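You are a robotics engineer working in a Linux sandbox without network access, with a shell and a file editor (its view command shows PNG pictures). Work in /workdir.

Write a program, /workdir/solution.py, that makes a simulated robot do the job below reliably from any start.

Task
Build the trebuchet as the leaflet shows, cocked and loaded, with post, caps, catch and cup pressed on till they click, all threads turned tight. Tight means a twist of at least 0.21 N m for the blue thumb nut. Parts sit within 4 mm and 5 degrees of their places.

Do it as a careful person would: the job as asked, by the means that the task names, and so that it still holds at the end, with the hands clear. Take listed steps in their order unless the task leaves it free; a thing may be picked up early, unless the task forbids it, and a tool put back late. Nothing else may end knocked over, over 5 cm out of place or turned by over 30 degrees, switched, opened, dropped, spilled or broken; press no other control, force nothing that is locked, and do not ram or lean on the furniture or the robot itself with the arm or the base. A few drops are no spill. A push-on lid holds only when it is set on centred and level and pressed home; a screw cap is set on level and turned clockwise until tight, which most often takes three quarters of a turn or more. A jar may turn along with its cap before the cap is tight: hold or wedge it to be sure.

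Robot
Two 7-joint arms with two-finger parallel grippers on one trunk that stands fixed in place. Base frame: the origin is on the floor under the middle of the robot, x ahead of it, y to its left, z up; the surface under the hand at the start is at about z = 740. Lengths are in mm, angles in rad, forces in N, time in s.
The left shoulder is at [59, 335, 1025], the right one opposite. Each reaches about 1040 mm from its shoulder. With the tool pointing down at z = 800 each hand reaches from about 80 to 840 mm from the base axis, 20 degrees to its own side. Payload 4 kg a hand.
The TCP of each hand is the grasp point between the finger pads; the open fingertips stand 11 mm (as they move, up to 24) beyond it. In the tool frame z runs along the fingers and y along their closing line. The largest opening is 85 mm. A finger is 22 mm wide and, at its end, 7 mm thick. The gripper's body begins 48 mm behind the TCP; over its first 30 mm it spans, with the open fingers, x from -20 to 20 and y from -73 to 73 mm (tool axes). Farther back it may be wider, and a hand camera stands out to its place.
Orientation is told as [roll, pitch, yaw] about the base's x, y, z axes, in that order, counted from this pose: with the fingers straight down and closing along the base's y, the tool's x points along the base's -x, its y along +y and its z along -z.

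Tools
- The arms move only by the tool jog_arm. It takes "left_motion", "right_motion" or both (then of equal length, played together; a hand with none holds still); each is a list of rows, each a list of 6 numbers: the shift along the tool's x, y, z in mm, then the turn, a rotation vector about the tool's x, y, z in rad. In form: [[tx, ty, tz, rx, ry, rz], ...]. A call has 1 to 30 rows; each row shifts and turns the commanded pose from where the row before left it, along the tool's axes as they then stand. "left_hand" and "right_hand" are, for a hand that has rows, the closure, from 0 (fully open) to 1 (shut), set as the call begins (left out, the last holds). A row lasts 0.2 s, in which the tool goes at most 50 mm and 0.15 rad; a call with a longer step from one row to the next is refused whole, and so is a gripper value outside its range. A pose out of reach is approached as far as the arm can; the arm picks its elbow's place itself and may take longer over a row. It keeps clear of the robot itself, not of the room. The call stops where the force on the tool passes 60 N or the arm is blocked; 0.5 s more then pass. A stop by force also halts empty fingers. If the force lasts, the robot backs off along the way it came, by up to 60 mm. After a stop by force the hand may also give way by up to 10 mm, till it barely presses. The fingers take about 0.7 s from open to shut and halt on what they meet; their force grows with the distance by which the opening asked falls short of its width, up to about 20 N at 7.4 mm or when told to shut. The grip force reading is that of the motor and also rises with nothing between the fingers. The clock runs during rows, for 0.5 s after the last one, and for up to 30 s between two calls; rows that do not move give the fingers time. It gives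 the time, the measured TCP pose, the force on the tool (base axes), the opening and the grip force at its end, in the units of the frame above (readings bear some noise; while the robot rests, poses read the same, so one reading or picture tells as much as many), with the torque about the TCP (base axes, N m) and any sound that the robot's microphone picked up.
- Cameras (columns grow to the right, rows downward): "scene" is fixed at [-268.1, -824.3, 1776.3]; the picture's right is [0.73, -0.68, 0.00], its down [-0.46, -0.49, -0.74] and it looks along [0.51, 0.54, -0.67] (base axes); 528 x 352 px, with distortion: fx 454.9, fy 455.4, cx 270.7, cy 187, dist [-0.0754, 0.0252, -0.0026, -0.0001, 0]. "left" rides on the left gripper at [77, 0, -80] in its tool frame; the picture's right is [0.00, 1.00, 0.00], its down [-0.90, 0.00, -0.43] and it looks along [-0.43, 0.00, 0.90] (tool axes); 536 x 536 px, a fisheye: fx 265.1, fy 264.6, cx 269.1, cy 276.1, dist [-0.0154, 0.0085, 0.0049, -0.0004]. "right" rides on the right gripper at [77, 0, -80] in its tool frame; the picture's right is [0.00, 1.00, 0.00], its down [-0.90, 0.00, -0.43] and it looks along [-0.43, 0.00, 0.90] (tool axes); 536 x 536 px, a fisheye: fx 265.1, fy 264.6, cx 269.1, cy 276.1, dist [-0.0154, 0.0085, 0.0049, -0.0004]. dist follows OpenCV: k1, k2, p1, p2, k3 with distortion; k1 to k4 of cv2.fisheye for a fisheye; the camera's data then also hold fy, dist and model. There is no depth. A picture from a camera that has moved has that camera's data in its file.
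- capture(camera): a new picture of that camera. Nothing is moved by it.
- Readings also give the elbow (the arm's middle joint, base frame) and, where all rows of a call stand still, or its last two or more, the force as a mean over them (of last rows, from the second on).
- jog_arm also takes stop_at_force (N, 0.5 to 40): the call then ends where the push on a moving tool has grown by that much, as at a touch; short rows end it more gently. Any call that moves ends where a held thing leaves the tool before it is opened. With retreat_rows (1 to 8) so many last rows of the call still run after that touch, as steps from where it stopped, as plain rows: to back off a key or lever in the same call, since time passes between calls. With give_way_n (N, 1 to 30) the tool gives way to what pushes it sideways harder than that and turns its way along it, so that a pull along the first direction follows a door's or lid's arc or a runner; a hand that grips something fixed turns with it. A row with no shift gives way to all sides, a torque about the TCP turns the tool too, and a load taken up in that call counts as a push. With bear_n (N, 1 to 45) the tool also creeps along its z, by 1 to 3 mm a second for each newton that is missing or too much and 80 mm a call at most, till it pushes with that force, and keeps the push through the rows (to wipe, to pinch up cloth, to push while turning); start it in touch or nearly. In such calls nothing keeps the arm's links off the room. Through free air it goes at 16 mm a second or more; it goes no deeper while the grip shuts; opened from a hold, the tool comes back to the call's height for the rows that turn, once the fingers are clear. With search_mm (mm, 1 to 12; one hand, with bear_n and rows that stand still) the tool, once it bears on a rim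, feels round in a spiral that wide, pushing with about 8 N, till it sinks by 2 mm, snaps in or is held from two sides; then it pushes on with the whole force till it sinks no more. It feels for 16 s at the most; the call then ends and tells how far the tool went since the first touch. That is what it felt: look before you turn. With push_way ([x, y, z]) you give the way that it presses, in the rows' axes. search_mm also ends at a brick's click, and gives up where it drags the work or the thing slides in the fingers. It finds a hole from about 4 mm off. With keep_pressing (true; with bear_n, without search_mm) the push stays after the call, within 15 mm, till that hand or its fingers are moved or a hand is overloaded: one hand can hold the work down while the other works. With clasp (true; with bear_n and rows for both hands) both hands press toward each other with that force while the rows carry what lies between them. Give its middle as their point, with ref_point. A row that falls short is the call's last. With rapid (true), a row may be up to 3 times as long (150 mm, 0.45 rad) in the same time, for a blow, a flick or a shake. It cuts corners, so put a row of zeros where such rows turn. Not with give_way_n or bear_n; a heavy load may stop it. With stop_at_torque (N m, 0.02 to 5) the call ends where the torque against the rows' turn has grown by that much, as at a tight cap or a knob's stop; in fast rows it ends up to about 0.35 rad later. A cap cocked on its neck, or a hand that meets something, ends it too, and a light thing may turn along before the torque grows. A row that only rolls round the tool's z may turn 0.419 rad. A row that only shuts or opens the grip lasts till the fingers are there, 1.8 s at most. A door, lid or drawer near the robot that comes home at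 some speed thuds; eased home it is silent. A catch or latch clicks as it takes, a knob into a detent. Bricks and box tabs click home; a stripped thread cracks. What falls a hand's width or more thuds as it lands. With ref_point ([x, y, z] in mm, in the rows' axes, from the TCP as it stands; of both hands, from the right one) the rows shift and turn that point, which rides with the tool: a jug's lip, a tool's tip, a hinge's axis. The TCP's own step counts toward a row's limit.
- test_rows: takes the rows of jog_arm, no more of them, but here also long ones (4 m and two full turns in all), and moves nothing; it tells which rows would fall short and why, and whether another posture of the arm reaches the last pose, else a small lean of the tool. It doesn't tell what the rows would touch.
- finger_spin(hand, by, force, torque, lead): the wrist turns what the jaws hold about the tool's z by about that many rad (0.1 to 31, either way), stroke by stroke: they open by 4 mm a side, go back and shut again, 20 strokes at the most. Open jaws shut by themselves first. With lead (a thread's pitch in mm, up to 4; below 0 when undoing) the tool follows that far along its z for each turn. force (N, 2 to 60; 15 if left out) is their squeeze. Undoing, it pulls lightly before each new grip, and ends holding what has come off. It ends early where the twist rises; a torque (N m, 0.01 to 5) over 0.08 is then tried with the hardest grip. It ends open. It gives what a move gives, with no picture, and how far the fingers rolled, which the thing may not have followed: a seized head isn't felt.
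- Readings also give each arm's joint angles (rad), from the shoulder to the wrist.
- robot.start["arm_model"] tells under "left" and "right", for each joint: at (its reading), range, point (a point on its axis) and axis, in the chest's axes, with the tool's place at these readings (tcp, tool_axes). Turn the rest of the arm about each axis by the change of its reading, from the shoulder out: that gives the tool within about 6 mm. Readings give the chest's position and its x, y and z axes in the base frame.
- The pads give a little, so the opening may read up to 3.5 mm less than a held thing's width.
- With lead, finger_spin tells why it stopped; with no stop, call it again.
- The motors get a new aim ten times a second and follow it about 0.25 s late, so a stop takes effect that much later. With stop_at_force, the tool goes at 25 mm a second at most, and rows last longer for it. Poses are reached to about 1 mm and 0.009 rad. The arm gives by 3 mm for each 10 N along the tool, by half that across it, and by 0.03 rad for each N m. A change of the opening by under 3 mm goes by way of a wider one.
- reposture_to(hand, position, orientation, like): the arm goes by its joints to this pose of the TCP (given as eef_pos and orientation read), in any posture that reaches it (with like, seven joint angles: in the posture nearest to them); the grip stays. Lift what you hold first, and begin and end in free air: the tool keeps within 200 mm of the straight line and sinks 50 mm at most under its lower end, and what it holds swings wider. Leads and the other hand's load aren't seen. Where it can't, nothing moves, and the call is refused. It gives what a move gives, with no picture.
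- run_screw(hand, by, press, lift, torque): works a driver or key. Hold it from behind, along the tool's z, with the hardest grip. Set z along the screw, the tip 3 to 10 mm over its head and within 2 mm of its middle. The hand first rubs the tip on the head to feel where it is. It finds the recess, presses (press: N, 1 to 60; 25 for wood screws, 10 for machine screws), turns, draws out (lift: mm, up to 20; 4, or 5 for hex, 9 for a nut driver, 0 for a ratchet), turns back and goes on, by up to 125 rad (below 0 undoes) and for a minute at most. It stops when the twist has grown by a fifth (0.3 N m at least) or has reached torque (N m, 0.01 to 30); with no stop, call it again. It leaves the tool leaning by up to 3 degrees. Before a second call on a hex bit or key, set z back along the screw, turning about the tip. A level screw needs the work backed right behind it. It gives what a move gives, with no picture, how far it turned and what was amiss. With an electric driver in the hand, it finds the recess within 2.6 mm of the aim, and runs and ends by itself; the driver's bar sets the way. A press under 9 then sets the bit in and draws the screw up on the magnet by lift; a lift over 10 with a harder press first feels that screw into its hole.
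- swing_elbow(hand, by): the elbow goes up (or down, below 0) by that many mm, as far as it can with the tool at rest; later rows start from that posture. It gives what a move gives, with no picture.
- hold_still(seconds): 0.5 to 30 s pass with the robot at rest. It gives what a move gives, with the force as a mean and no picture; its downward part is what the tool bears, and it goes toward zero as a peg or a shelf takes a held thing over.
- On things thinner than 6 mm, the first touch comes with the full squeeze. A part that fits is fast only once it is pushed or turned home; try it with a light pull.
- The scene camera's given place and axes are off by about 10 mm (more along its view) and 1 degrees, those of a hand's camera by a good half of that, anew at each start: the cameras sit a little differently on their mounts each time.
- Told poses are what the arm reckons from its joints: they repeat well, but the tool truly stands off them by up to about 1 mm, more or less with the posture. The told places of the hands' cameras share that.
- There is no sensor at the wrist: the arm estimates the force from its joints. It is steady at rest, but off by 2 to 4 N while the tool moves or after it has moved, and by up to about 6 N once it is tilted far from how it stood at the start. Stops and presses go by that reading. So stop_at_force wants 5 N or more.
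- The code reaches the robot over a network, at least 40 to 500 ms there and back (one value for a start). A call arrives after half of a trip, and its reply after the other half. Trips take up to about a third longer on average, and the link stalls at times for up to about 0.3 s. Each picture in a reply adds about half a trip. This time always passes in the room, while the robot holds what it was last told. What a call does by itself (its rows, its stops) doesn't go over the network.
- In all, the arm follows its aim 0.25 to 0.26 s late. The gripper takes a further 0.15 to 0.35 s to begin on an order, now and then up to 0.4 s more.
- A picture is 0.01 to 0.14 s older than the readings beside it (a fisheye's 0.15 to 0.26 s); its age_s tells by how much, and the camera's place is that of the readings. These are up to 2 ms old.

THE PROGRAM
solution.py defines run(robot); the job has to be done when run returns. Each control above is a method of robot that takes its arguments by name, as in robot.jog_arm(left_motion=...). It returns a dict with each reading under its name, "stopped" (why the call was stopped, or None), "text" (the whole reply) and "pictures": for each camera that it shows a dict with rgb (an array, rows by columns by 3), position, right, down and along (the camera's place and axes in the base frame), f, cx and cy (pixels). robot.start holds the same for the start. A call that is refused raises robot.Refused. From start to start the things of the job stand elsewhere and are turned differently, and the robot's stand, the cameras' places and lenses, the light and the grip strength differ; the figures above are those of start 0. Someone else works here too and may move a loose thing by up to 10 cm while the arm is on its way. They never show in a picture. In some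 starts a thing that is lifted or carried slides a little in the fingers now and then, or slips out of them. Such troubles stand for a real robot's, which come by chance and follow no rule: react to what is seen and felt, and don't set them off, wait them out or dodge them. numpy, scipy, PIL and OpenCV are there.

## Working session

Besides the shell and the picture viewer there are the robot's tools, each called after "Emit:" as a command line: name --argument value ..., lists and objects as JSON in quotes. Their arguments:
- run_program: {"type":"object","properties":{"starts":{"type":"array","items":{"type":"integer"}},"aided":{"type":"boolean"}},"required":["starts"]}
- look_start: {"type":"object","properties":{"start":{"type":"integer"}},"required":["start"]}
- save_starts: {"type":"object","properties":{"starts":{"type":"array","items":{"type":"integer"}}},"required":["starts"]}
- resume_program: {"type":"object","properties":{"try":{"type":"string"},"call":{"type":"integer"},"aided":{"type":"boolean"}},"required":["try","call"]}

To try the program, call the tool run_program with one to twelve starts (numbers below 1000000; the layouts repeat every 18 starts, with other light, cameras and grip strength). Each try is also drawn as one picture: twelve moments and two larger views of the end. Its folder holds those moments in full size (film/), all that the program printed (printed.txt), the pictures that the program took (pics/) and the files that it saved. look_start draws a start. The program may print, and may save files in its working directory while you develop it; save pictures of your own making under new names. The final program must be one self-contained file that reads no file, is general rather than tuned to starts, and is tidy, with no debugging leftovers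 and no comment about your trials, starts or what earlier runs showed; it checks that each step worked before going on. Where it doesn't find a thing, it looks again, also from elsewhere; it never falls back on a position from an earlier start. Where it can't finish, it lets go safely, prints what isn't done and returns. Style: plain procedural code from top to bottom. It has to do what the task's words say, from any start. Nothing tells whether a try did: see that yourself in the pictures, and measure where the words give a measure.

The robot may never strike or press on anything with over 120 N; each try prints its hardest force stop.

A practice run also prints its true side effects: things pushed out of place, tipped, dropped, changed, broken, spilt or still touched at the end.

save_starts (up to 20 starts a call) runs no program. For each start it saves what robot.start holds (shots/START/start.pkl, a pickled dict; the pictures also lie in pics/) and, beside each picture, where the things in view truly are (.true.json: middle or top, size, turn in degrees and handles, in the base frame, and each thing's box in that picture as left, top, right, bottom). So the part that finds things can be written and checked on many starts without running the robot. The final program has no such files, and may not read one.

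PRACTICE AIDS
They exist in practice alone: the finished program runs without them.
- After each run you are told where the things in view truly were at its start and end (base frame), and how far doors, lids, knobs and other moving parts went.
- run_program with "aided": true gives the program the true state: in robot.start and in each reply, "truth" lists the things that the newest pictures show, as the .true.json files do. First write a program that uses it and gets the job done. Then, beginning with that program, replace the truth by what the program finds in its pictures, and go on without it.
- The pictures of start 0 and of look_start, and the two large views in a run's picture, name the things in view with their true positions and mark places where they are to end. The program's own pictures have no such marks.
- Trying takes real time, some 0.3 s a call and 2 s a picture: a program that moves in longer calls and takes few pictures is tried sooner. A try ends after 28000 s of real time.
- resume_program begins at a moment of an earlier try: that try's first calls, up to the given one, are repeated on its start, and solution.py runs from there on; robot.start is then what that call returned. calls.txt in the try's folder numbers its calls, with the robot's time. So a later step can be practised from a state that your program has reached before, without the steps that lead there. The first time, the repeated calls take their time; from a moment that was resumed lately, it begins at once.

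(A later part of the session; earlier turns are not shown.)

View /workdir/tmp/m0.png

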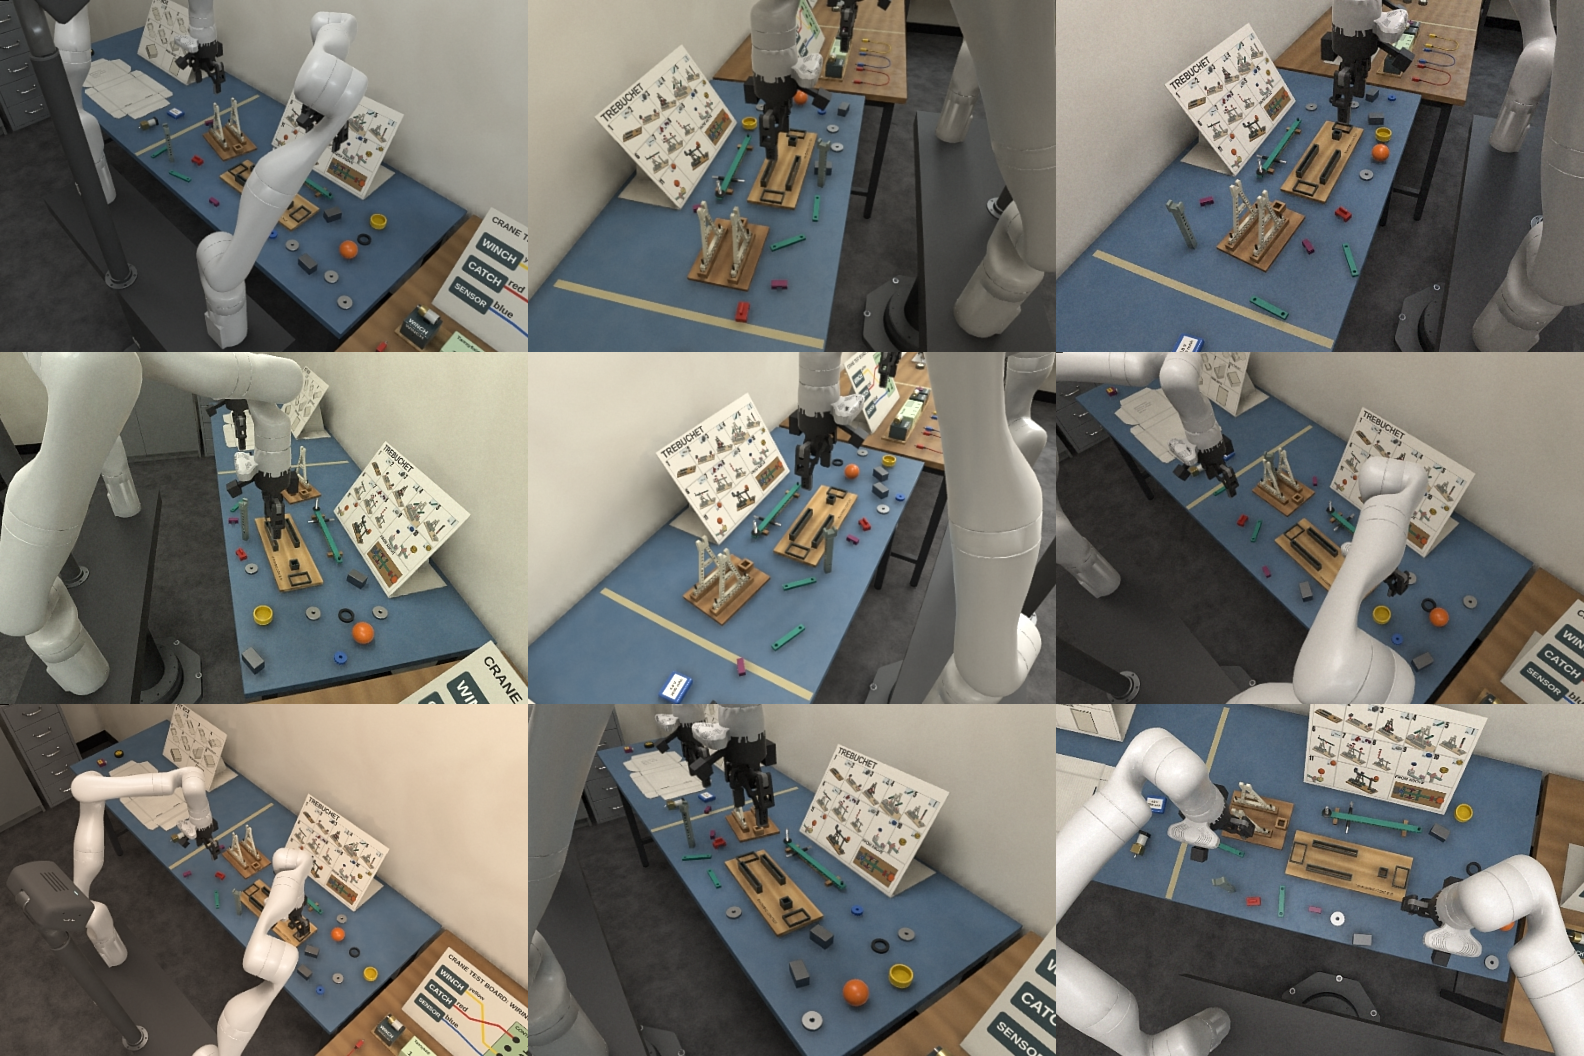

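View /workdir/tmp/m1.png

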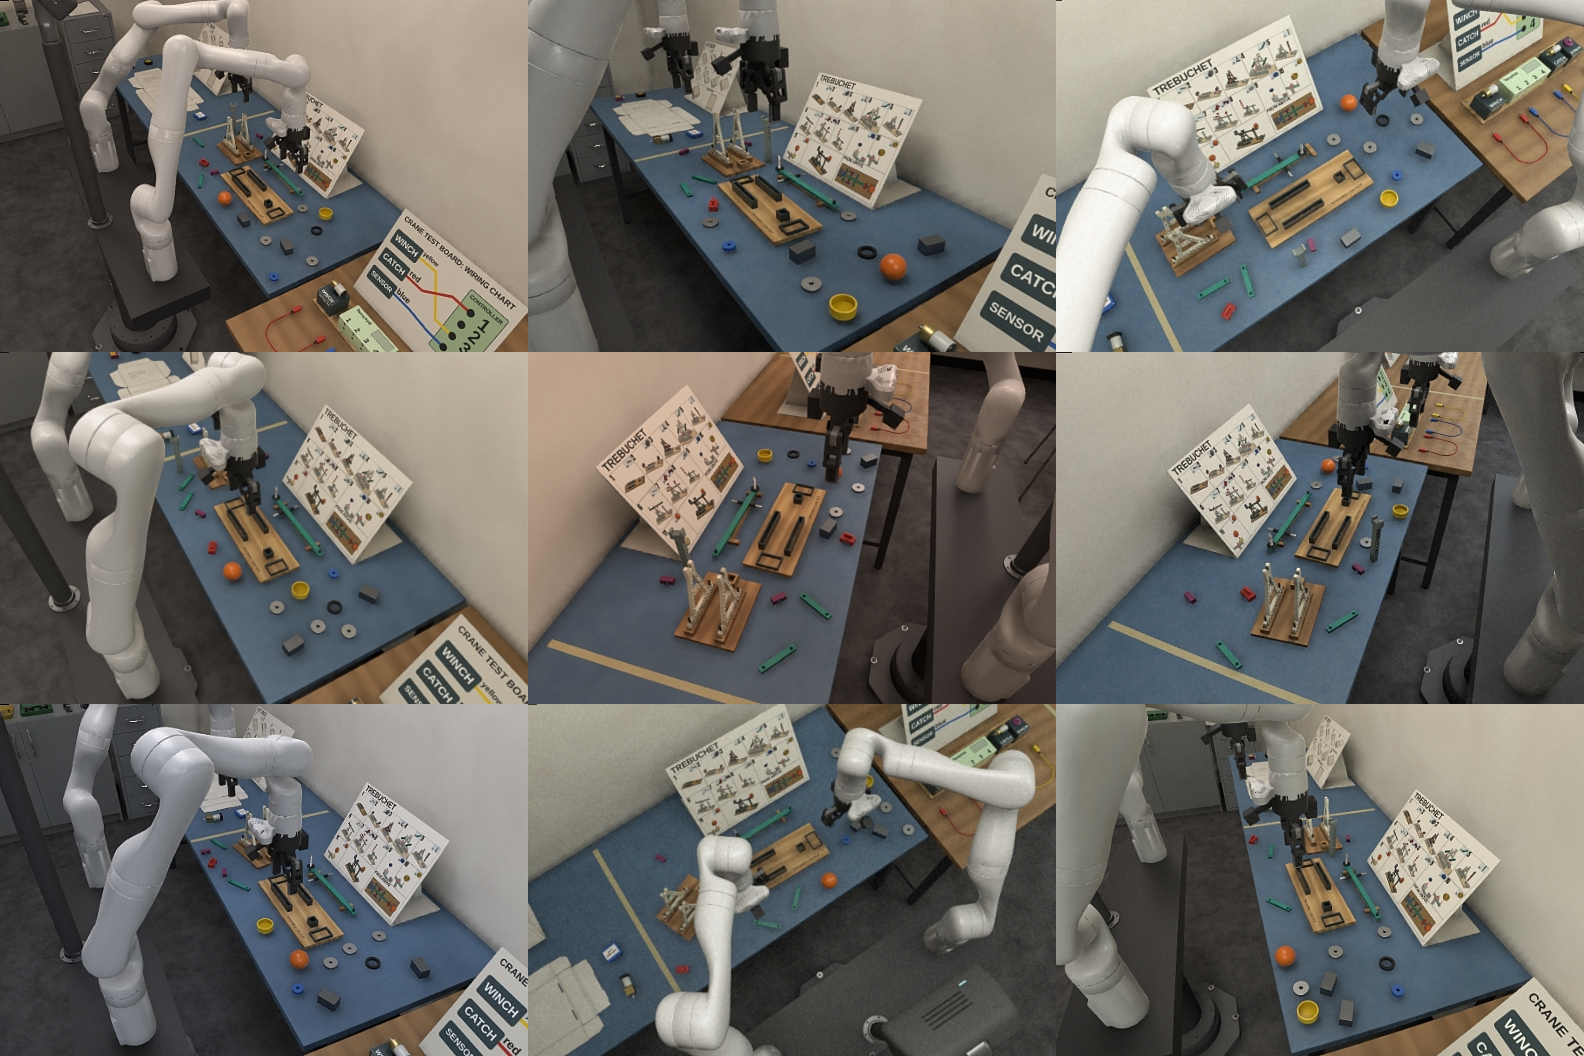

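```bash
cd /workdir; python3 - <<'E'
import pickle,json
for s in range(18):
    d=pickle.load(open(f'shots/{s}/start.pkl','rb'))
    print(s,d['left_eef_pos'],d['right_eef_pos'],d['left_orientation'],d['chest position'],d['left_joint angles'],d['right_joint angles'],[ (c,p['rgb'].shape[:2],p['f']) for c,p in d['pictures'].items()])
E
```

```text
0 [421.6, 182.6, 1078.5] [500.3, -213.4, 1046.9] [0.0, -0.002, 0.0] [-0.1, 0.0, 1024.9] [-0.14, 0.253, -0.682, 1.522, 0.161, 1.422, 2.592] [-0.346, 0.539, -1.021, 1.391, 0.459, 1.457, 2.48] [('scene', (352, 528), 454.9), ('right', (536, 536), 265.1), ('left', (536, 536), 265.1)]
1 [506.4, 197.5, 1021.3] [422.8, -181.5, 1079.0] [0.0, 0.0, 0.0] [-0.0, 0.0, 1024.9] [-0.204, 0.513, -0.801, 1.419, 0.37, 1.361, 2.534] [-0.258, 0.293, -0.862, 1.515, 0.222, 1.435, 2.527] [('scene', (352, 528), 357.3), ('right', (536, 536), 265.1), ('left', (536, 536), 265.1)]
2 [431.9, 157.8, 1089.6] [506.5, -197.3, 1038.4] [-0.001, 0.0, 0.0] [-0.0, 0.0, 1025.0] [0.01, 0.283, -0.572, 1.435, 0.152, 1.47, 2.562] [-0.234, 0.522, -0.871, 1.377, 0.396, 1.422, 2.513] [('scene', (352, 528), 362.3), ('right', (536, 536), 265.1), ('left', (536, 536), 265.1)]
3 [491.7, 231.6, 1023.5] [518.9, -159.2, 990.1] [0.0, 0.0, 0.002] [-0.1, -0.1, 1024.9] [-0.382, 0.506, -0.96, 1.491, 0.417, 1.361, 2.536] [-0.08, 0.583, -0.744, 1.4, 0.396, 1.312, 2.461] [('scene', (352, 528), 324.7), ('right', (536, 536), 265.1), ('left', (536, 536), 265.1)]
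4 [449.3, 97.5, 1057.7] [451.0, -398.1, 1086.9] [-0.002, 0.0, 0.0] [0.1, 0.1, 1024.7] [0.297, 0.374, -0.358, 1.384, 0.129, 1.407, 2.489] [0.607, 0.286, 1.058, 1.522, -0.25, 1.478, -2.684] [('scene', (352, 528), 363.8), ('right', (536, 536), 265.1), ('left', (536, 536), 265.1)]
5 [445.4, 112.8, 1049.0] [529.5, -336.7, 1009.5] [-0.002, 0.0, 0.0] [-0.0, 0.1, 1024.8] [0.028, 0.417, -0.731, 1.435, 0.278, 1.395, 2.377] [-0.66, 0.686, -1.189, 1.428, 0.632, 1.445, 2.62] [('scene', (352, 528), 378.8), ('right', (536, 536), 265.1), ('left', (536, 536), 265.1)]
6 [511.3, 278.7, 1045.0] [521.3, -152.9, 1036.8] [0.002, 0.0, 0.0] [0.0, 0.0, 1024.7] [-0.552, 0.616, -1.196, 1.396, 0.571, 1.506, 2.529] [-0.038, 0.545, -0.703, 1.281, 0.344, 1.433, 2.505] [('scene', (352, 528), 454.9), ('right', (536, 536), 265.1), ('left', (536, 536), 265.1)]
7 [527.0, 132.7, 997.8] [497.5, -218.5, 1060.1] [0.0, 0.0, 0.0] [0.0, 0.1, 1024.9] [0.065, 0.578, -0.585, 1.323, 0.316, 1.333, 2.494] [-0.393, 0.553, -1.108, 1.37, 0.49, 1.508, 2.463] [('scene', (352, 528), 371.9), ('right', (536, 536), 265.1), ('left', (536, 536), 265.1)]
8 [528.4, 355.9, 1019.9] [446.3, -110.0, 1071.7] [0.0, 0.0, 0.002] [-0.1, 0.0, 1024.8] [-0.686, 0.656, -1.152, 1.405, 0.595, 1.456, 2.691] [0.183, 0.368, -0.494, 1.368, 0.169, 1.45, 2.468] [('scene', (352, 528), 396.5), ('right', (536, 536), 265.1), ('left', (536, 536), 265.1)]
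9 [542.0, 37.9, 1081.7] [508.6, -367.0, 1031.1] [0.0, 0.0, 0.0] [-0.1, 0.1, 1024.8] [0.419, 0.658, -0.304, 0.834, 0.185, 1.67, 2.498] [0.513, 0.442, 0.913, 1.494, -0.353, 1.377, -2.721] [('scene', (352, 528), 454.9), ('right', (536, 536), 265.1), ('left', (536, 536), 265.1)]
10 [488.3, 238.8, 1007.0] [508.2, -193.3, 1036.1] [0.0, 0.0, 0.0] [-0.0, 0.1, 1024.9] [-0.124, 0.386, -0.475, 1.555, 0.182, 1.246, 2.763] [-0.241, 0.543, -0.909, 1.374, 0.424, 1.426, 2.485] [('scene', (352, 528), 414.2), ('right', (536, 536), 265.1), ('left', (536, 536), 265.1)]
11 [495.7, 224.5, 1017.3] [498.5, -215.8, 1035.3] [0.002, -0.002, 0.002] [-0.0, -0.1, 1024.8] [-0.463, 0.654, -1.244, 1.484, 0.621, 1.445, 2.346] [-0.325, 0.518, -0.948, 1.426, 0.419, 1.41, 2.517] [('scene', (352, 528), 380.8), ('right', (536, 536), 265.1), ('left', (536, 536), 265.1)]
12 [521.7, 151.5, 1002.1] [420.4, -187.5, 1077.0] [0.0, 0.0, 0.002] [0.1, -0.1, 1024.8] [0.037, 0.539, -0.557, 1.36, 0.284, 1.321, 2.541] [-0.283, 0.283, -0.871, 1.532, 0.218, 1.424, 2.541] [('scene', (352, 528), 454.9), ('right', (536, 536), 265.1), ('left', (536, 536), 265.1)]
13 [428.2, 167.3, 1085.8] [500.6, -210.4, 1005.1] [0.0, 0.0, 0.0] [0.1, 0.1, 1024.9] [0.07, 0.25, -0.452, 1.47, 0.108, 1.447, 2.618] [-0.328, 0.565, -0.979, 1.485, 0.475, 1.344, 2.457] [('scene', (352, 528), 365.8), ('right', (536, 536), 265.1), ('left', (536, 536), 265.1)]
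14 [515.0, 173.7, 1035.4] [440.2, -132.5, 1065.4] [0.0, 0.0, 0.0] [0.0, 0.0, 1024.9] [-0.093, 0.517, -0.712, 1.332, 0.333, 1.412, 2.536] [-0.012, 0.368, -0.716, 1.438, 0.243, 1.426, 2.436] [('scene', (352, 528), 371.1), ('right', (536, 536), 265.1), ('left', (536, 536), 265.1)]
15 [498.7, 215.6, 1049.3] [478.9, -256.6, 1014.0] [-0.002, 0.0, -0.001] [-0.0, 0.0, 1024.9] [-0.22, 0.447, -0.742, 1.396, 0.298, 1.412, 2.625] [-0.459, 0.466, -0.951, 1.569, 0.389, 1.309, 2.599] [('scene', (352, 528), 454.9), ('right', (536, 536), 265.1), ('left', (536, 536), 265.1)]
16 [443.4, 118.7, 1059.7] [490.0, -235.1, 1033.7] [-0.003, 0.004, 0.003] [0.2, -0.1, 1024.8] [0.113, 0.367, -0.562, 1.422, 0.188, 1.408, 2.461] [-0.459, 0.553, -1.119, 1.473, 0.499, 1.424, 2.468] [('scene', (352, 528), 454.9), ('right', (536, 536), 265.1), ('left', (536, 536), 265.1)]
17 [427.9, 168.0, 1085.2] [498.3, -215.7, 1029.7] [0.0, 0.0, 0.0] [0.0, 0.0, 1024.7] [-0.009, 0.262, -0.559, 1.471, 0.138, 1.447, 2.59] [-0.384, 0.576, -1.086, 1.438, 0.508, 1.429, 2.438] [('scene', (352, 528), 325.5), ('right', (536, 536), 265.1), ('left', (536, 536), 265.1)]
```

```bash
cd /workdir; mkdir -p dev; cat > dev/base0.py <<'E'
import numpy as np, cv2, pickle, time
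from scipy.spatial.transform import Rotation as Rot

DOWN = np.diag([-1.0, 1.0, -1.0])
CAM_AT = np.array([77.0, 0.0, -80.0])
S = {}

def rot(axis, a):
    return Rot.from_rotvec(np.asarray(axis, float) * a).as_matrix()
def rz(a): return rot([0, 0, 1], a)
def ry(a): return rot([0, 1, 0], a)
def rx(a): return rot([1, 0, 0], a)
def axes_of(o): return Rot.from_euler('xyz', o).as_matrix() @ DOWN
def note(r):
    S['r'] = r
    return r
def pose(h):
    r = S['r']
    return np.array(r[h + '_eef_pos'], float), axes_of(r[h + '_orientation'])
def rows_to(p0, R0, p1, R1, step=45.0, turn=0.14):
    rv = Rot.from_matrix(R0.T @ R1).as_rotvec()
    n = int(max(1, np.ceil(np.linalg.norm(p1 - p0) / step), np.ceil(np.linalg.norm(rv) / turn)))
    rows = []
    for i in range(n):
        R = R0 @ Rot.from_rotvec(rv * i / n).as_matrix()
        rows.append([float(v) for v in np.r_[R.T @ (p1 - p0) / n, rv / n]])
    return rows
def go(h, p, R, grip=None, step=45.0, **kw):
    p0, R0 = pose(h)
    rows = rows_to(p0, R0, np.array(p, float), R, step)
    while rows:
        a = {h + '_motion': rows[:30]}
        if grip is not None: a[h + '_hand'] = grip
        r = note(S['robot'].jog_arm(**a, **kw))
        rows = rows[30:]
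        if r['stopped']: print('stopped', r['stopped']); break
    return r
def snap(cam, name):
    r = S['robot'].capture(camera=cam)
    pic = r['pictures'][cam]
    pickle.dump(dict(pic=pic, r={k: v for k, v in S['r'].items() if k != 'pictures'}, truth=r.get('truth')), open(name + '.pkl', 'wb'))
    return pic
def cam_look(h, eye, target, yaw=0.0):
    """put the hand camera at eye, looking at target"""
    eye = np.array(eye, float); d = np.array(target, float) - eye; d /= np.linalg.norm(d)
    right = rz(yaw) @ np.array([0, 1.0, 0]); right -= d * (right @ d); right /= np.linalg.norm(right)
    down = np.cross(d, right)
    C = np.c_[right, down, d]
    Ct = np.c_[[0, 1, 0], [-0.9025, 0, -0.4306], [-0.4306, 0, 0.9025]]
    R = C @ Ct.T
    return go(h, eye - R @ CAM_AT, R)
E
cat > tools/cam.py <<'E'
import numpy as np, cv2, json, pickle
def proj(pic,P):
    P=np.asarray(P,float); d=P-np.array(pic['position'])
    x=d@np.array(pic['right']); y=d@np.array(pic['down']); z=d@np.array(pic['along'])
    k=pic['dist']
    if pic['model']=='fisheye':
        r=np.hypot(x,y)+1e-9; t=np.arctan2(r,z); t2=t*t
        td=t*(1+t2*(k[0]+t2*(k[1]+t2*(k[2]+t2*k[3]))))
        u=td*x/r; v=td*y/r
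    else:
        a=x/z;b=y/z;r2=a*a+b*b; g=1+r2*(k[0]+r2*(k[1]+r2*k[4]))
        u=a*g+2*k[2]*a*b+k[3]*(r2+2*a*a); v=b*g+k[2]*(r2+2*b*b)+2*k[3]*a*b
    return np.stack([pic['f']*u+pic['cx'],pic['fy']*v+pic['cy']],-1)
def ray(pic,uv):
    uv=np.asarray(uv,float); u=(uv[...,0]-pic['cx'])/pic['f']; v=(uv[...,1]-pic['cy'])/pic['fy']; k=pic['dist']
    if pic['model']=='fisheye':
        td=np.hypot(u,v)+1e-9; t=td.copy() if hasattr(td,'copy') else td
        for _ in range(12):
            t2=t*t; t=td/(1+t2*(k[0]+t2*(k[1]+t2*(k[2]+t2*k[3]))))
        d=np.stack([np.sin(t)*u/td,np.sin(t)*v/td,np.cos(t)],-1)
    else:
        a,b=u,v
        for _ in range(12):
            r2=a*a+b*b; g=1+r2*(k[0]+r2*(k[1]+r2*k[4]))
            a,b=(u-2*k[2]*a*b-k[3]*(r2+2*a*a))/g,(v-k[2]*(r2+2*b*b)-2*k[3]*a*b)/g
        d=np.stack([a,b,np.ones_like(a)],-1); d=d/np.linalg.norm(d,axis=-1,keepdims=True)
    return d@np.array([pic['right'],pic['down'],pic['along']])
def onz(pic,uv,z):
    d=ray(pic,uv); p=np.array(pic['position'])
    return p+d*((z-p[2])/d[...,2])[...,None]
def tri(obs):
    A=np.zeros((3,3));b=np.zeros(3)
    for pic,uv in obs:
        d=ray(pic,uv); M=np.eye(3)-np.outer(d,d); A+=M; b+=M@np.array(pic['position'])
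    return np.linalg.solve(A,b)
def load(path):
    pic=json.load(open(path[:-4]+'.json')); pic['rgb']=cv2.imread(path)[...,::-1].copy(); return pic
def plane_view(pic,origin,ex,ey,w,h,res):
    """image of plane: origin at the centre, ex to the right, ey downward; w,h in mm, res px/mm"""
    a=(np.arange(int(w*res))+0.5)/res-w/2; b=(np.arange(int(h*res))+0.5)/res-h/2
    P=np.array(origin,float)+a[None,:,None]*np.array(ex,float)+b[:,None,None]*np.array(ey,float)
    uv=proj(pic,P).astype(np.float32)
    return cv2.remap(pic['rgb'],uv[...,0],uv[...,1],cv2.INTER_CUBIC)
E
python3 - <<'E'
import sys; sys.path.insert(0,'/workdir/tools')
from cam import *
L=load('/workdir/shots/0/pics/000_left.png');R=load('/workdir/shots/0/pics/000_right.png');Sc=load('/workdir/shots/0/pics/000_scene.png')
print(tri([(L,(212/2.5,60+660/2.5)),(R,(603/2.5,40+686/2.5))]), tri([(L,(637/2.5,60+670/2.5)),(R,(1135/2.5,40+653/2.5))]))
print(onz(Sc,(1090/3,595/3),740))
d=ray(Sc,(1210/3,345/3)); p=np.array(Sc['position']); print(p+d*(-205-p[1])/d[1])
E
```

```text
[ 679.1304988  -263.04919208  737.52881334] [653.84128945 155.68407251 752.23988455]
[ 696.2177115  -241.00916164  740.        ]
[ 905.64846669 -205.          954.94208755]
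```

```bash
cd /workdir; cat > dev/e1.py <<'E'

def run(robot):
    S['robot'] = robot; note(robot.start)
    print([a for a in dir(robot) if not a.startswith('__')])
    t=time.time()
    r = go('left', [400, 400, 1080], DOWN)
    print(r['text'], list(r.keys()), list(r['pictures'].keys()), time.time()-t)
    n = np.array([-0.77, 0, 0.64]); up = np.array([0.64, 0, 0.77])
    c = np.array([780, -45, 855.0])
    r = cam_look('right', c + 300 * n, c); print(r['text'])
    snap('right', 'leaf_all')
    for i, (dy, du) in enumerate([(-130, 50), (0, 50), (130, 50), (130, -50), (0, -50), (-130, -50)]):
        t = c + [0, dy, 0] + du * up
        r = cam_look('right', t + 175 * n, t); print(r['right_eef_pos'], r['clock'])
        snap('right', 'leaf_%d' % i)
    cam_look('right', c + 300 * n, c)
E
cat dev/base0.py dev/e1.py > solution.py
```

```text
(no output)
```

Emit:
run_program --starts '[0]' --aided true

```text
start 0: the program ran to its end; ended at 16 s after 16 calls; force stops 0; side effects: none; picture: runs/002_start0/film.png
truly, at the start (base frame, mm): trebuchet base middle [470.0, -33.0, 759.0], turned -89.0 degrees; ballast block middle [547.0, -248.0, 755.0], turned 70.0 degrees; ballast block middle [349.0, -327.0, 755.0], turned -5.0 degrees; tower frame middle [527.0, 295.0, 830.0], turned -103.0 degrees; tower frame middle [595.0, 280.0, 830.0], turned -103.0 degrees; cross tie middle [337.0, 399.0, 744.0], turned 8.0 degrees; cross tie middle [308.0, 237.0, 744.0], turned -74.0 degrees; throwing arm middle [602.0, -53.0, 779.0], turned -90.0 degrees; counterweight disc middle [333.0, -479.0, 744.0], turned 98.0 degrees; counterweight disc middle [370.0, -398.0, 744.0], turned -68.0 degrees; counterweight disc middle [372.0, -244.0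, 744.0], turned 93.0 degrees; contest ball middle [466.0, -378.0, 766.0], turned -111.0 degrees; bearing cap middle [578.0, 421.0, 747.0], turned -17.0 degrees; bearing cap middle [315.0, 55.0, 747.0], turned -86.0 degrees; catch post middle [336.0, 329.0, 817.0], turned 159.0 degrees; arm catch middle [400.0, 260.0, 754.0], turned 10.0 degrees
truly, at the end (base frame, mm): trebuchet base middle [470.0, -33.0, 759.0], turned -89.0 degrees; ballast block middle [547.0, -248.0, 755.0], turned 70.0 degrees; ballast block middle [349.0, -327.0, 755.0], turned -5.0 degrees; tower frame middle [527.0, 295.0, 830.0], turned -103.0 degrees; tower frame middle [595.0, 280.0, 830.0], turned -103.0 degrees; cross tie middle [337.0, 399.0, 744.0], turned 8.0 degrees; cross tie middle [308.0, 237.0, 744.0], turned -74.0 degrees; throwing arm middle [602.0, -53.0, 779.0], turned -90.0 degrees; counterweight disc middle [333.0, -479.0, 744.0], turned 98.0 degrees; counterweight disc middle [370.0, -398.0, 744.0], turned -68.0 degrees; counterweight disc middle [372.0, -244.0, 744.0], turned 93.0 degrees; contest ball middle [466.0, -378.0, 766.0], turned -111.0 degrees; bearing cap middle [578.0, 421.0, 747.0], turned -17.0 degrees; bearing cap middle [315.0, 55.0, 747.0], turned -86.0 degrees; catch post middle [336.0, 329.0, 817.0], turned 159.0 degrees; arm catch middle [400.0, 260.0, 754.0], turned 10.0 degrees
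['Refused', '_answer', '_n', 'start']
clock: 2.1
left_eef_pos: [400.1, 399.6, 1080.3]
left_orientation: [-0.002, -0.002, -0.002]
left_force: [1.9, 0.6, -1.4]
left_torque: [-0.35, 0.16, -0.06]
left_opening: 85.2
left_grasp_force: 0.0
left_joint angles: [-1.197, 0.269, -1.253, 1.63, 0.255, 1.429, 3.063]
left_elbow: [90.0, 431.9, 1431.9]
right_eef_pos: [500.4, -213.5, 1046.9]
right_orientation: [0.0, -0.002, -0.002]
right_force: [-0.3, -1.1, -0.9]
right_torque: [0.07, -0.14, -0.06]
right_opening: 85.2
right_grasp_force: 0.0
right_joint angles: [-0.346, 0.539, -1.021, 1.391, 0.457, 1.457, 2.48]
right_elbow: [255.8, -410.1, 1388.0]
left joints allow a turn about the tool's z of: [0.873, -6.283]
chest position: [-0.1, 0.0, 1024.9]
chest axes: [[1.0, 0.0, 0.0], [0.0, 1.0, 0.0], [0.0, 0.0, 1.0]] ['stopped', 'text', 'clock', 'left_eef_pos', 'left_orientation', 'left_force', 'left_torque', 'left_opening', 'left_grasp_force', 'left_joint angles', 'left_elbow', 'right_eef_pos', 'right_orientation', 'right_force', 'right_torque', 'right_opening', 'right_grasp_force', 'right_joint angles', 'right_elbow', "left joints allow a turn about the tool's z of", 'chest position', 'chest axes', 'truth', 'pictures'] [] 1.0952816009521484
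clock: 3.8
left_eef_pos: [400.1, 399.4, 1080.2]
left_orientation: [0.002, 0.0, -0.002]
left_force: [-0.4, 0.2, -1.7]
left_torque: [-0.2, -0.11, -0.03]
left_opening: 85.2
left_grasp_force: 0.0
left_joint angles: [-1.19, 0.267, -1.248, 1.63, 0.257, 1.429, 3.06]
left_elbow: [90.0, 431.9, 1431.9]
right_eef_pos: [652.6, -44.2, 1006.8]
right_orientation: [-0.005, -0.433, 0.006]
right_force: [-0.9, -0.4, -0.4]
right_torque: [0.19, -0.31, -0.02]
right_opening: 85.2
right_grasp_force: 0.1
right_joint angles: [0.171, 0.733, -0.78, 1.204, 0.869, 1.143, 2.133]
right_elbow: [335.0, -290.1, 1341.1]
right joints allow a turn about the tool's z of: [6.283, -1.047]
chest position: [-0.2, 0.0, 1024.9]
chest axes: [[1.0, 0.0001, 0.0001], [-0.0001, 1.0, 0.0], [-0.0001, 0.0, 1.0]]
[780.0, -176.1, 963.6] 5.5
[782.1, -45.7, 965.9] 7.6
[778.9, 52.3, 964.3] 10.0
[716.5, 85.5, 887.7] 11.7
[717.6, -45.2, 889.0] 13.1
[716.0, -174.3, 887.0] 14.4
```

```bash
cd /workdir; ls runs/002_start0 runs/002_start0/*/; cat runs/002_start0/calls.txt | cut -c1-200; python3 - <<'E'
import sys; sys.path.insert(0,'/workdir/tools')
from cam import *
D='/workdir/runs/002_start0/'
p=pickle.load(open(D+'leaf_all.pkl','rb'))['pic']
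c=np.array([780,-45,855.]);up=np.array([0.64,0,0.77])
cv2.imwrite('/workdir/tmp/a.png',plane_view(p,c,[0,-1,0],-up,500,400,3)[...,::-1])
E
```

```text
runs/002_start0:
calls.txt
film
film.png
leaf_0.pkl
leaf_1.pkl
leaf_2.pkl
leaf_3.pkl
leaf_4.pkl
leaf_5.pkl
leaf_all.pkl
pics
printed.txt
solution.py

runs/002_start0/film/:
00_0s.png
01_0s.png
02_5s.png
03_5s.png
04_5s.png
05_5s.png
06_12s.png
07_12s.png
08_12s.png
09_12s.png
10_16s.png
11_16s.png

runs/002_start0/pics/:
000_left.json
000_left.png
000_right.json
000_right.png
000_scene.json
000_scene.png
003_right.json
003_right.png
006_right.json
006_right.png
008_right.json
008_right.png
010_right.json
010_right.png
013_right.json
013_right.png
015_right.json
015_right.png
017_right.json
017_right.png
1 2.1 s jog_arm
2 3.8 s jog_arm
3 3.9 s capture
4 5.5 s jog_arm
5 5.5 s capture
6 7.6 s jog_arm
7 7.6 s capture
8 10.0 s jog_arm
9 10.1 s capture
10 11.7 s jog_arm
11 11.8 s capture
12 13.1 s jog_arm
13 13.2 s capture
14 14.4 s jog_arm
15 14.4 s capture
16 16.0 s jog_arm
```

View /workdir/tmp/a.png

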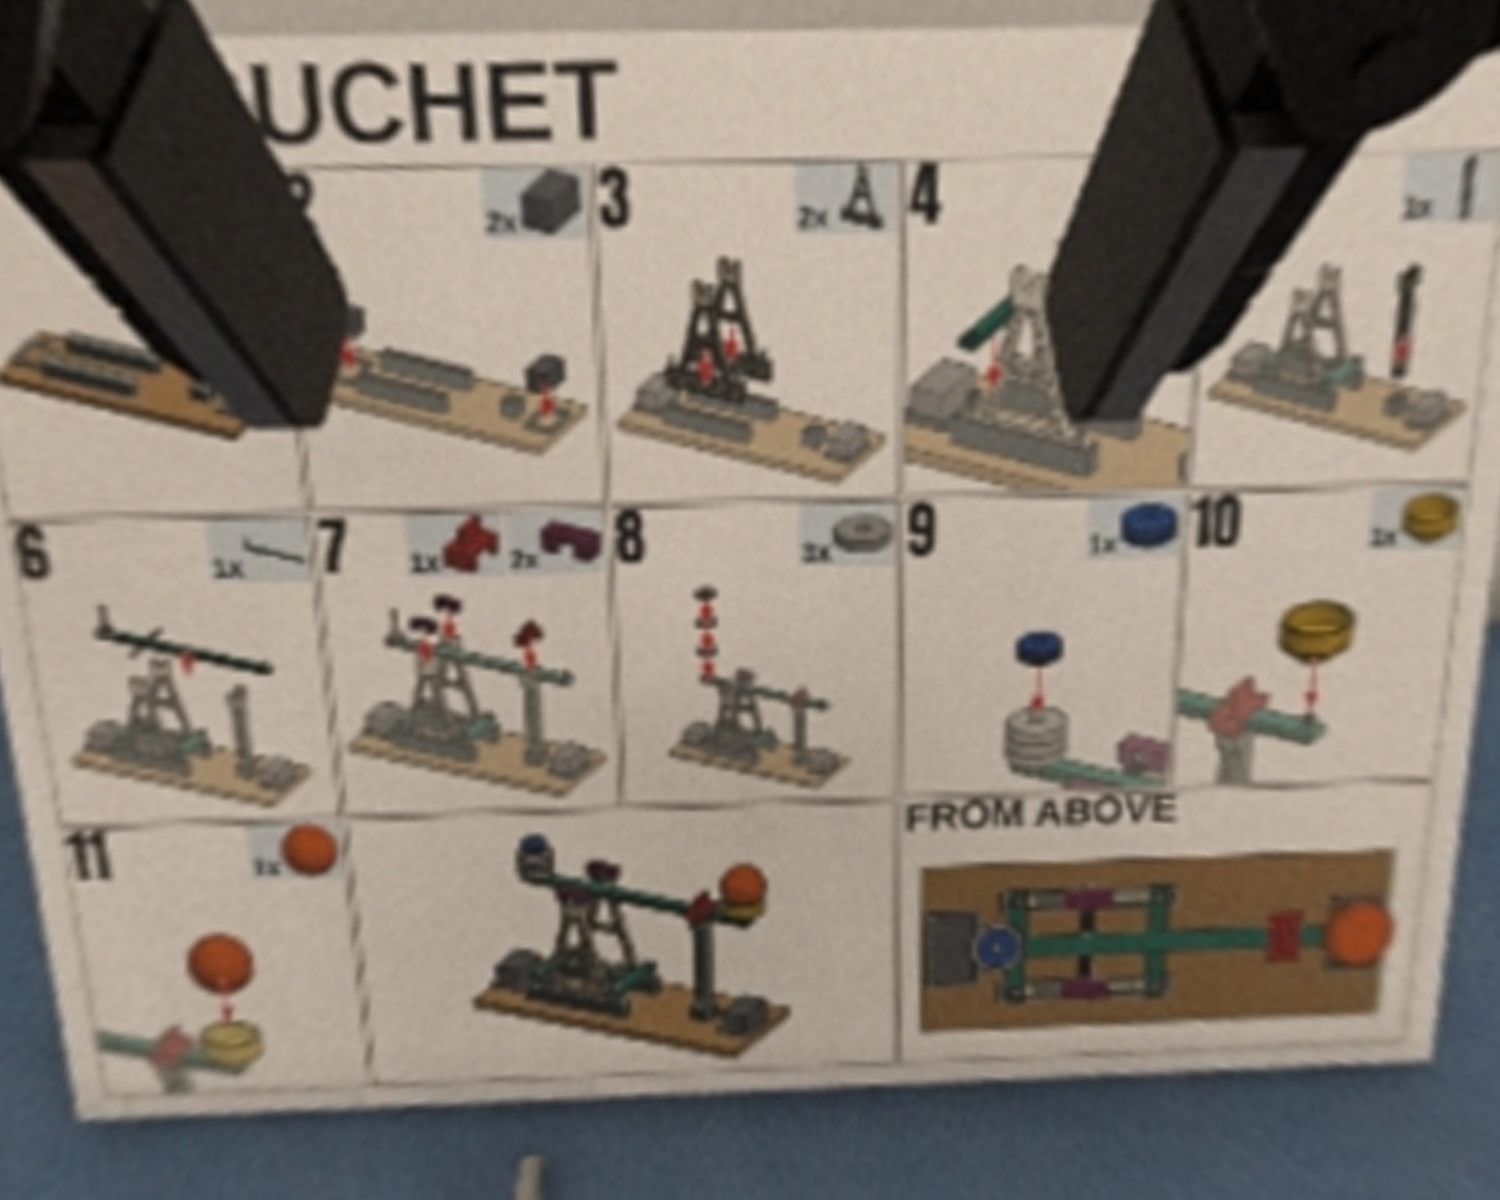

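View /workdir/runs/002_start0/film.png

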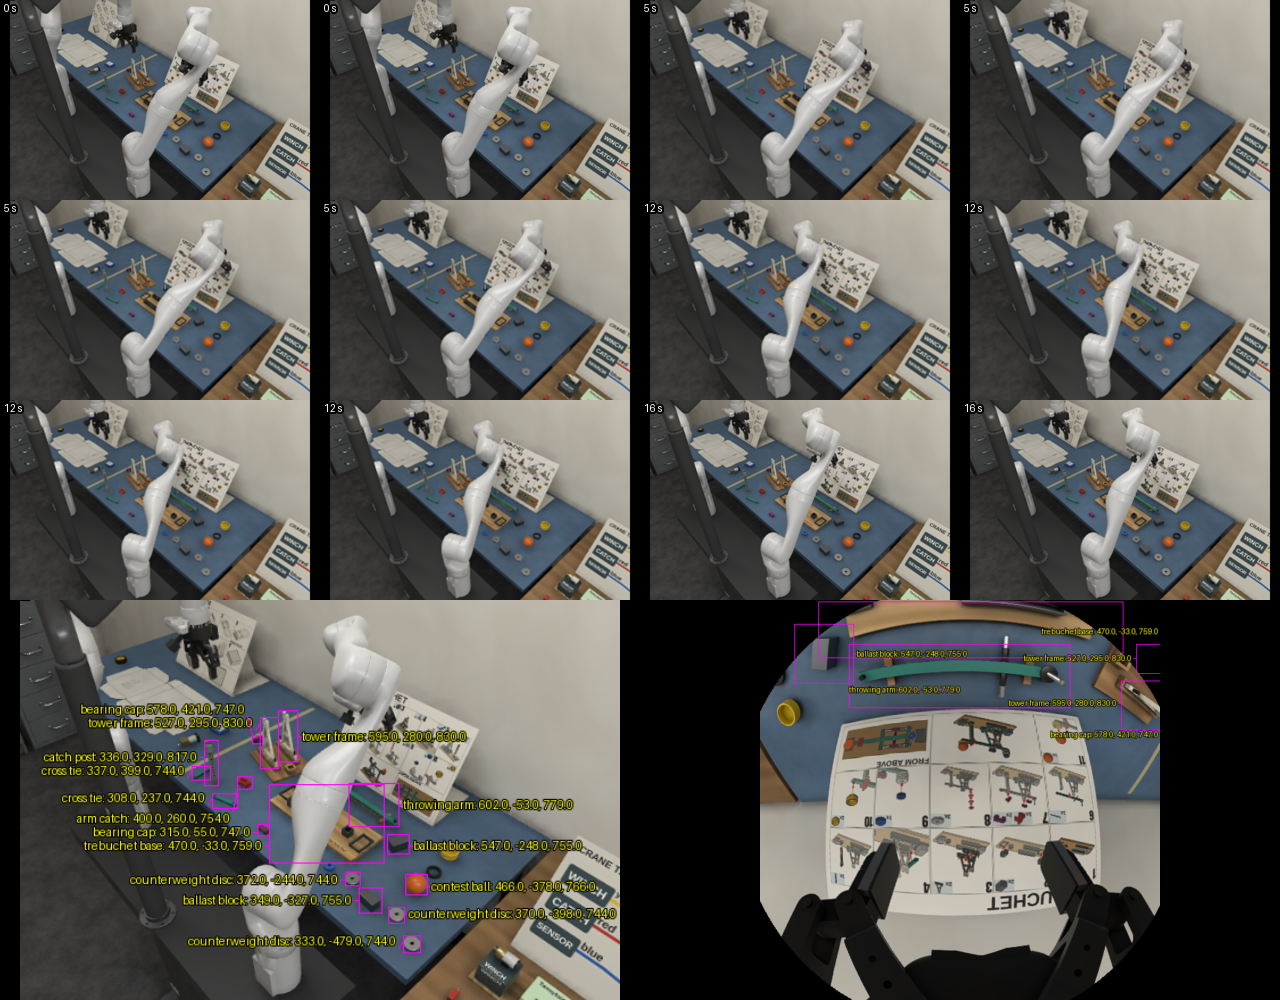

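```bash
cd /workdir; python3 - <<'E'
import sys; sys.path.insert(0,'/workdir/tools')
from cam import *
D='/workdir/runs/002_start0/'
c=np.array([780,-45,855.]);up=np.array([0.64,0,0.77])
o=[]
for i, (dy, du) in enumerate([(-130, 50), (0, 50), (130, 50), (130, -50), (0, -50), (-130, -50)]):
    p=pickle.load(open(D+f'leaf_{i}.pkl','rb'))['pic']
    o.append(plane_view(p,c+[0,dy,0]+(du-25)*up,[0,-1,0],-up,200,140,4)[...,::-1])
cv2.imwrite('/workdir/tmp/a.png',np.vstack([np.hstack([o[2],o[1]]),np.hstack([o[0],o[3]]),np.hstack([o[4],o[5]])]))
E
```

```text
(no output)
```

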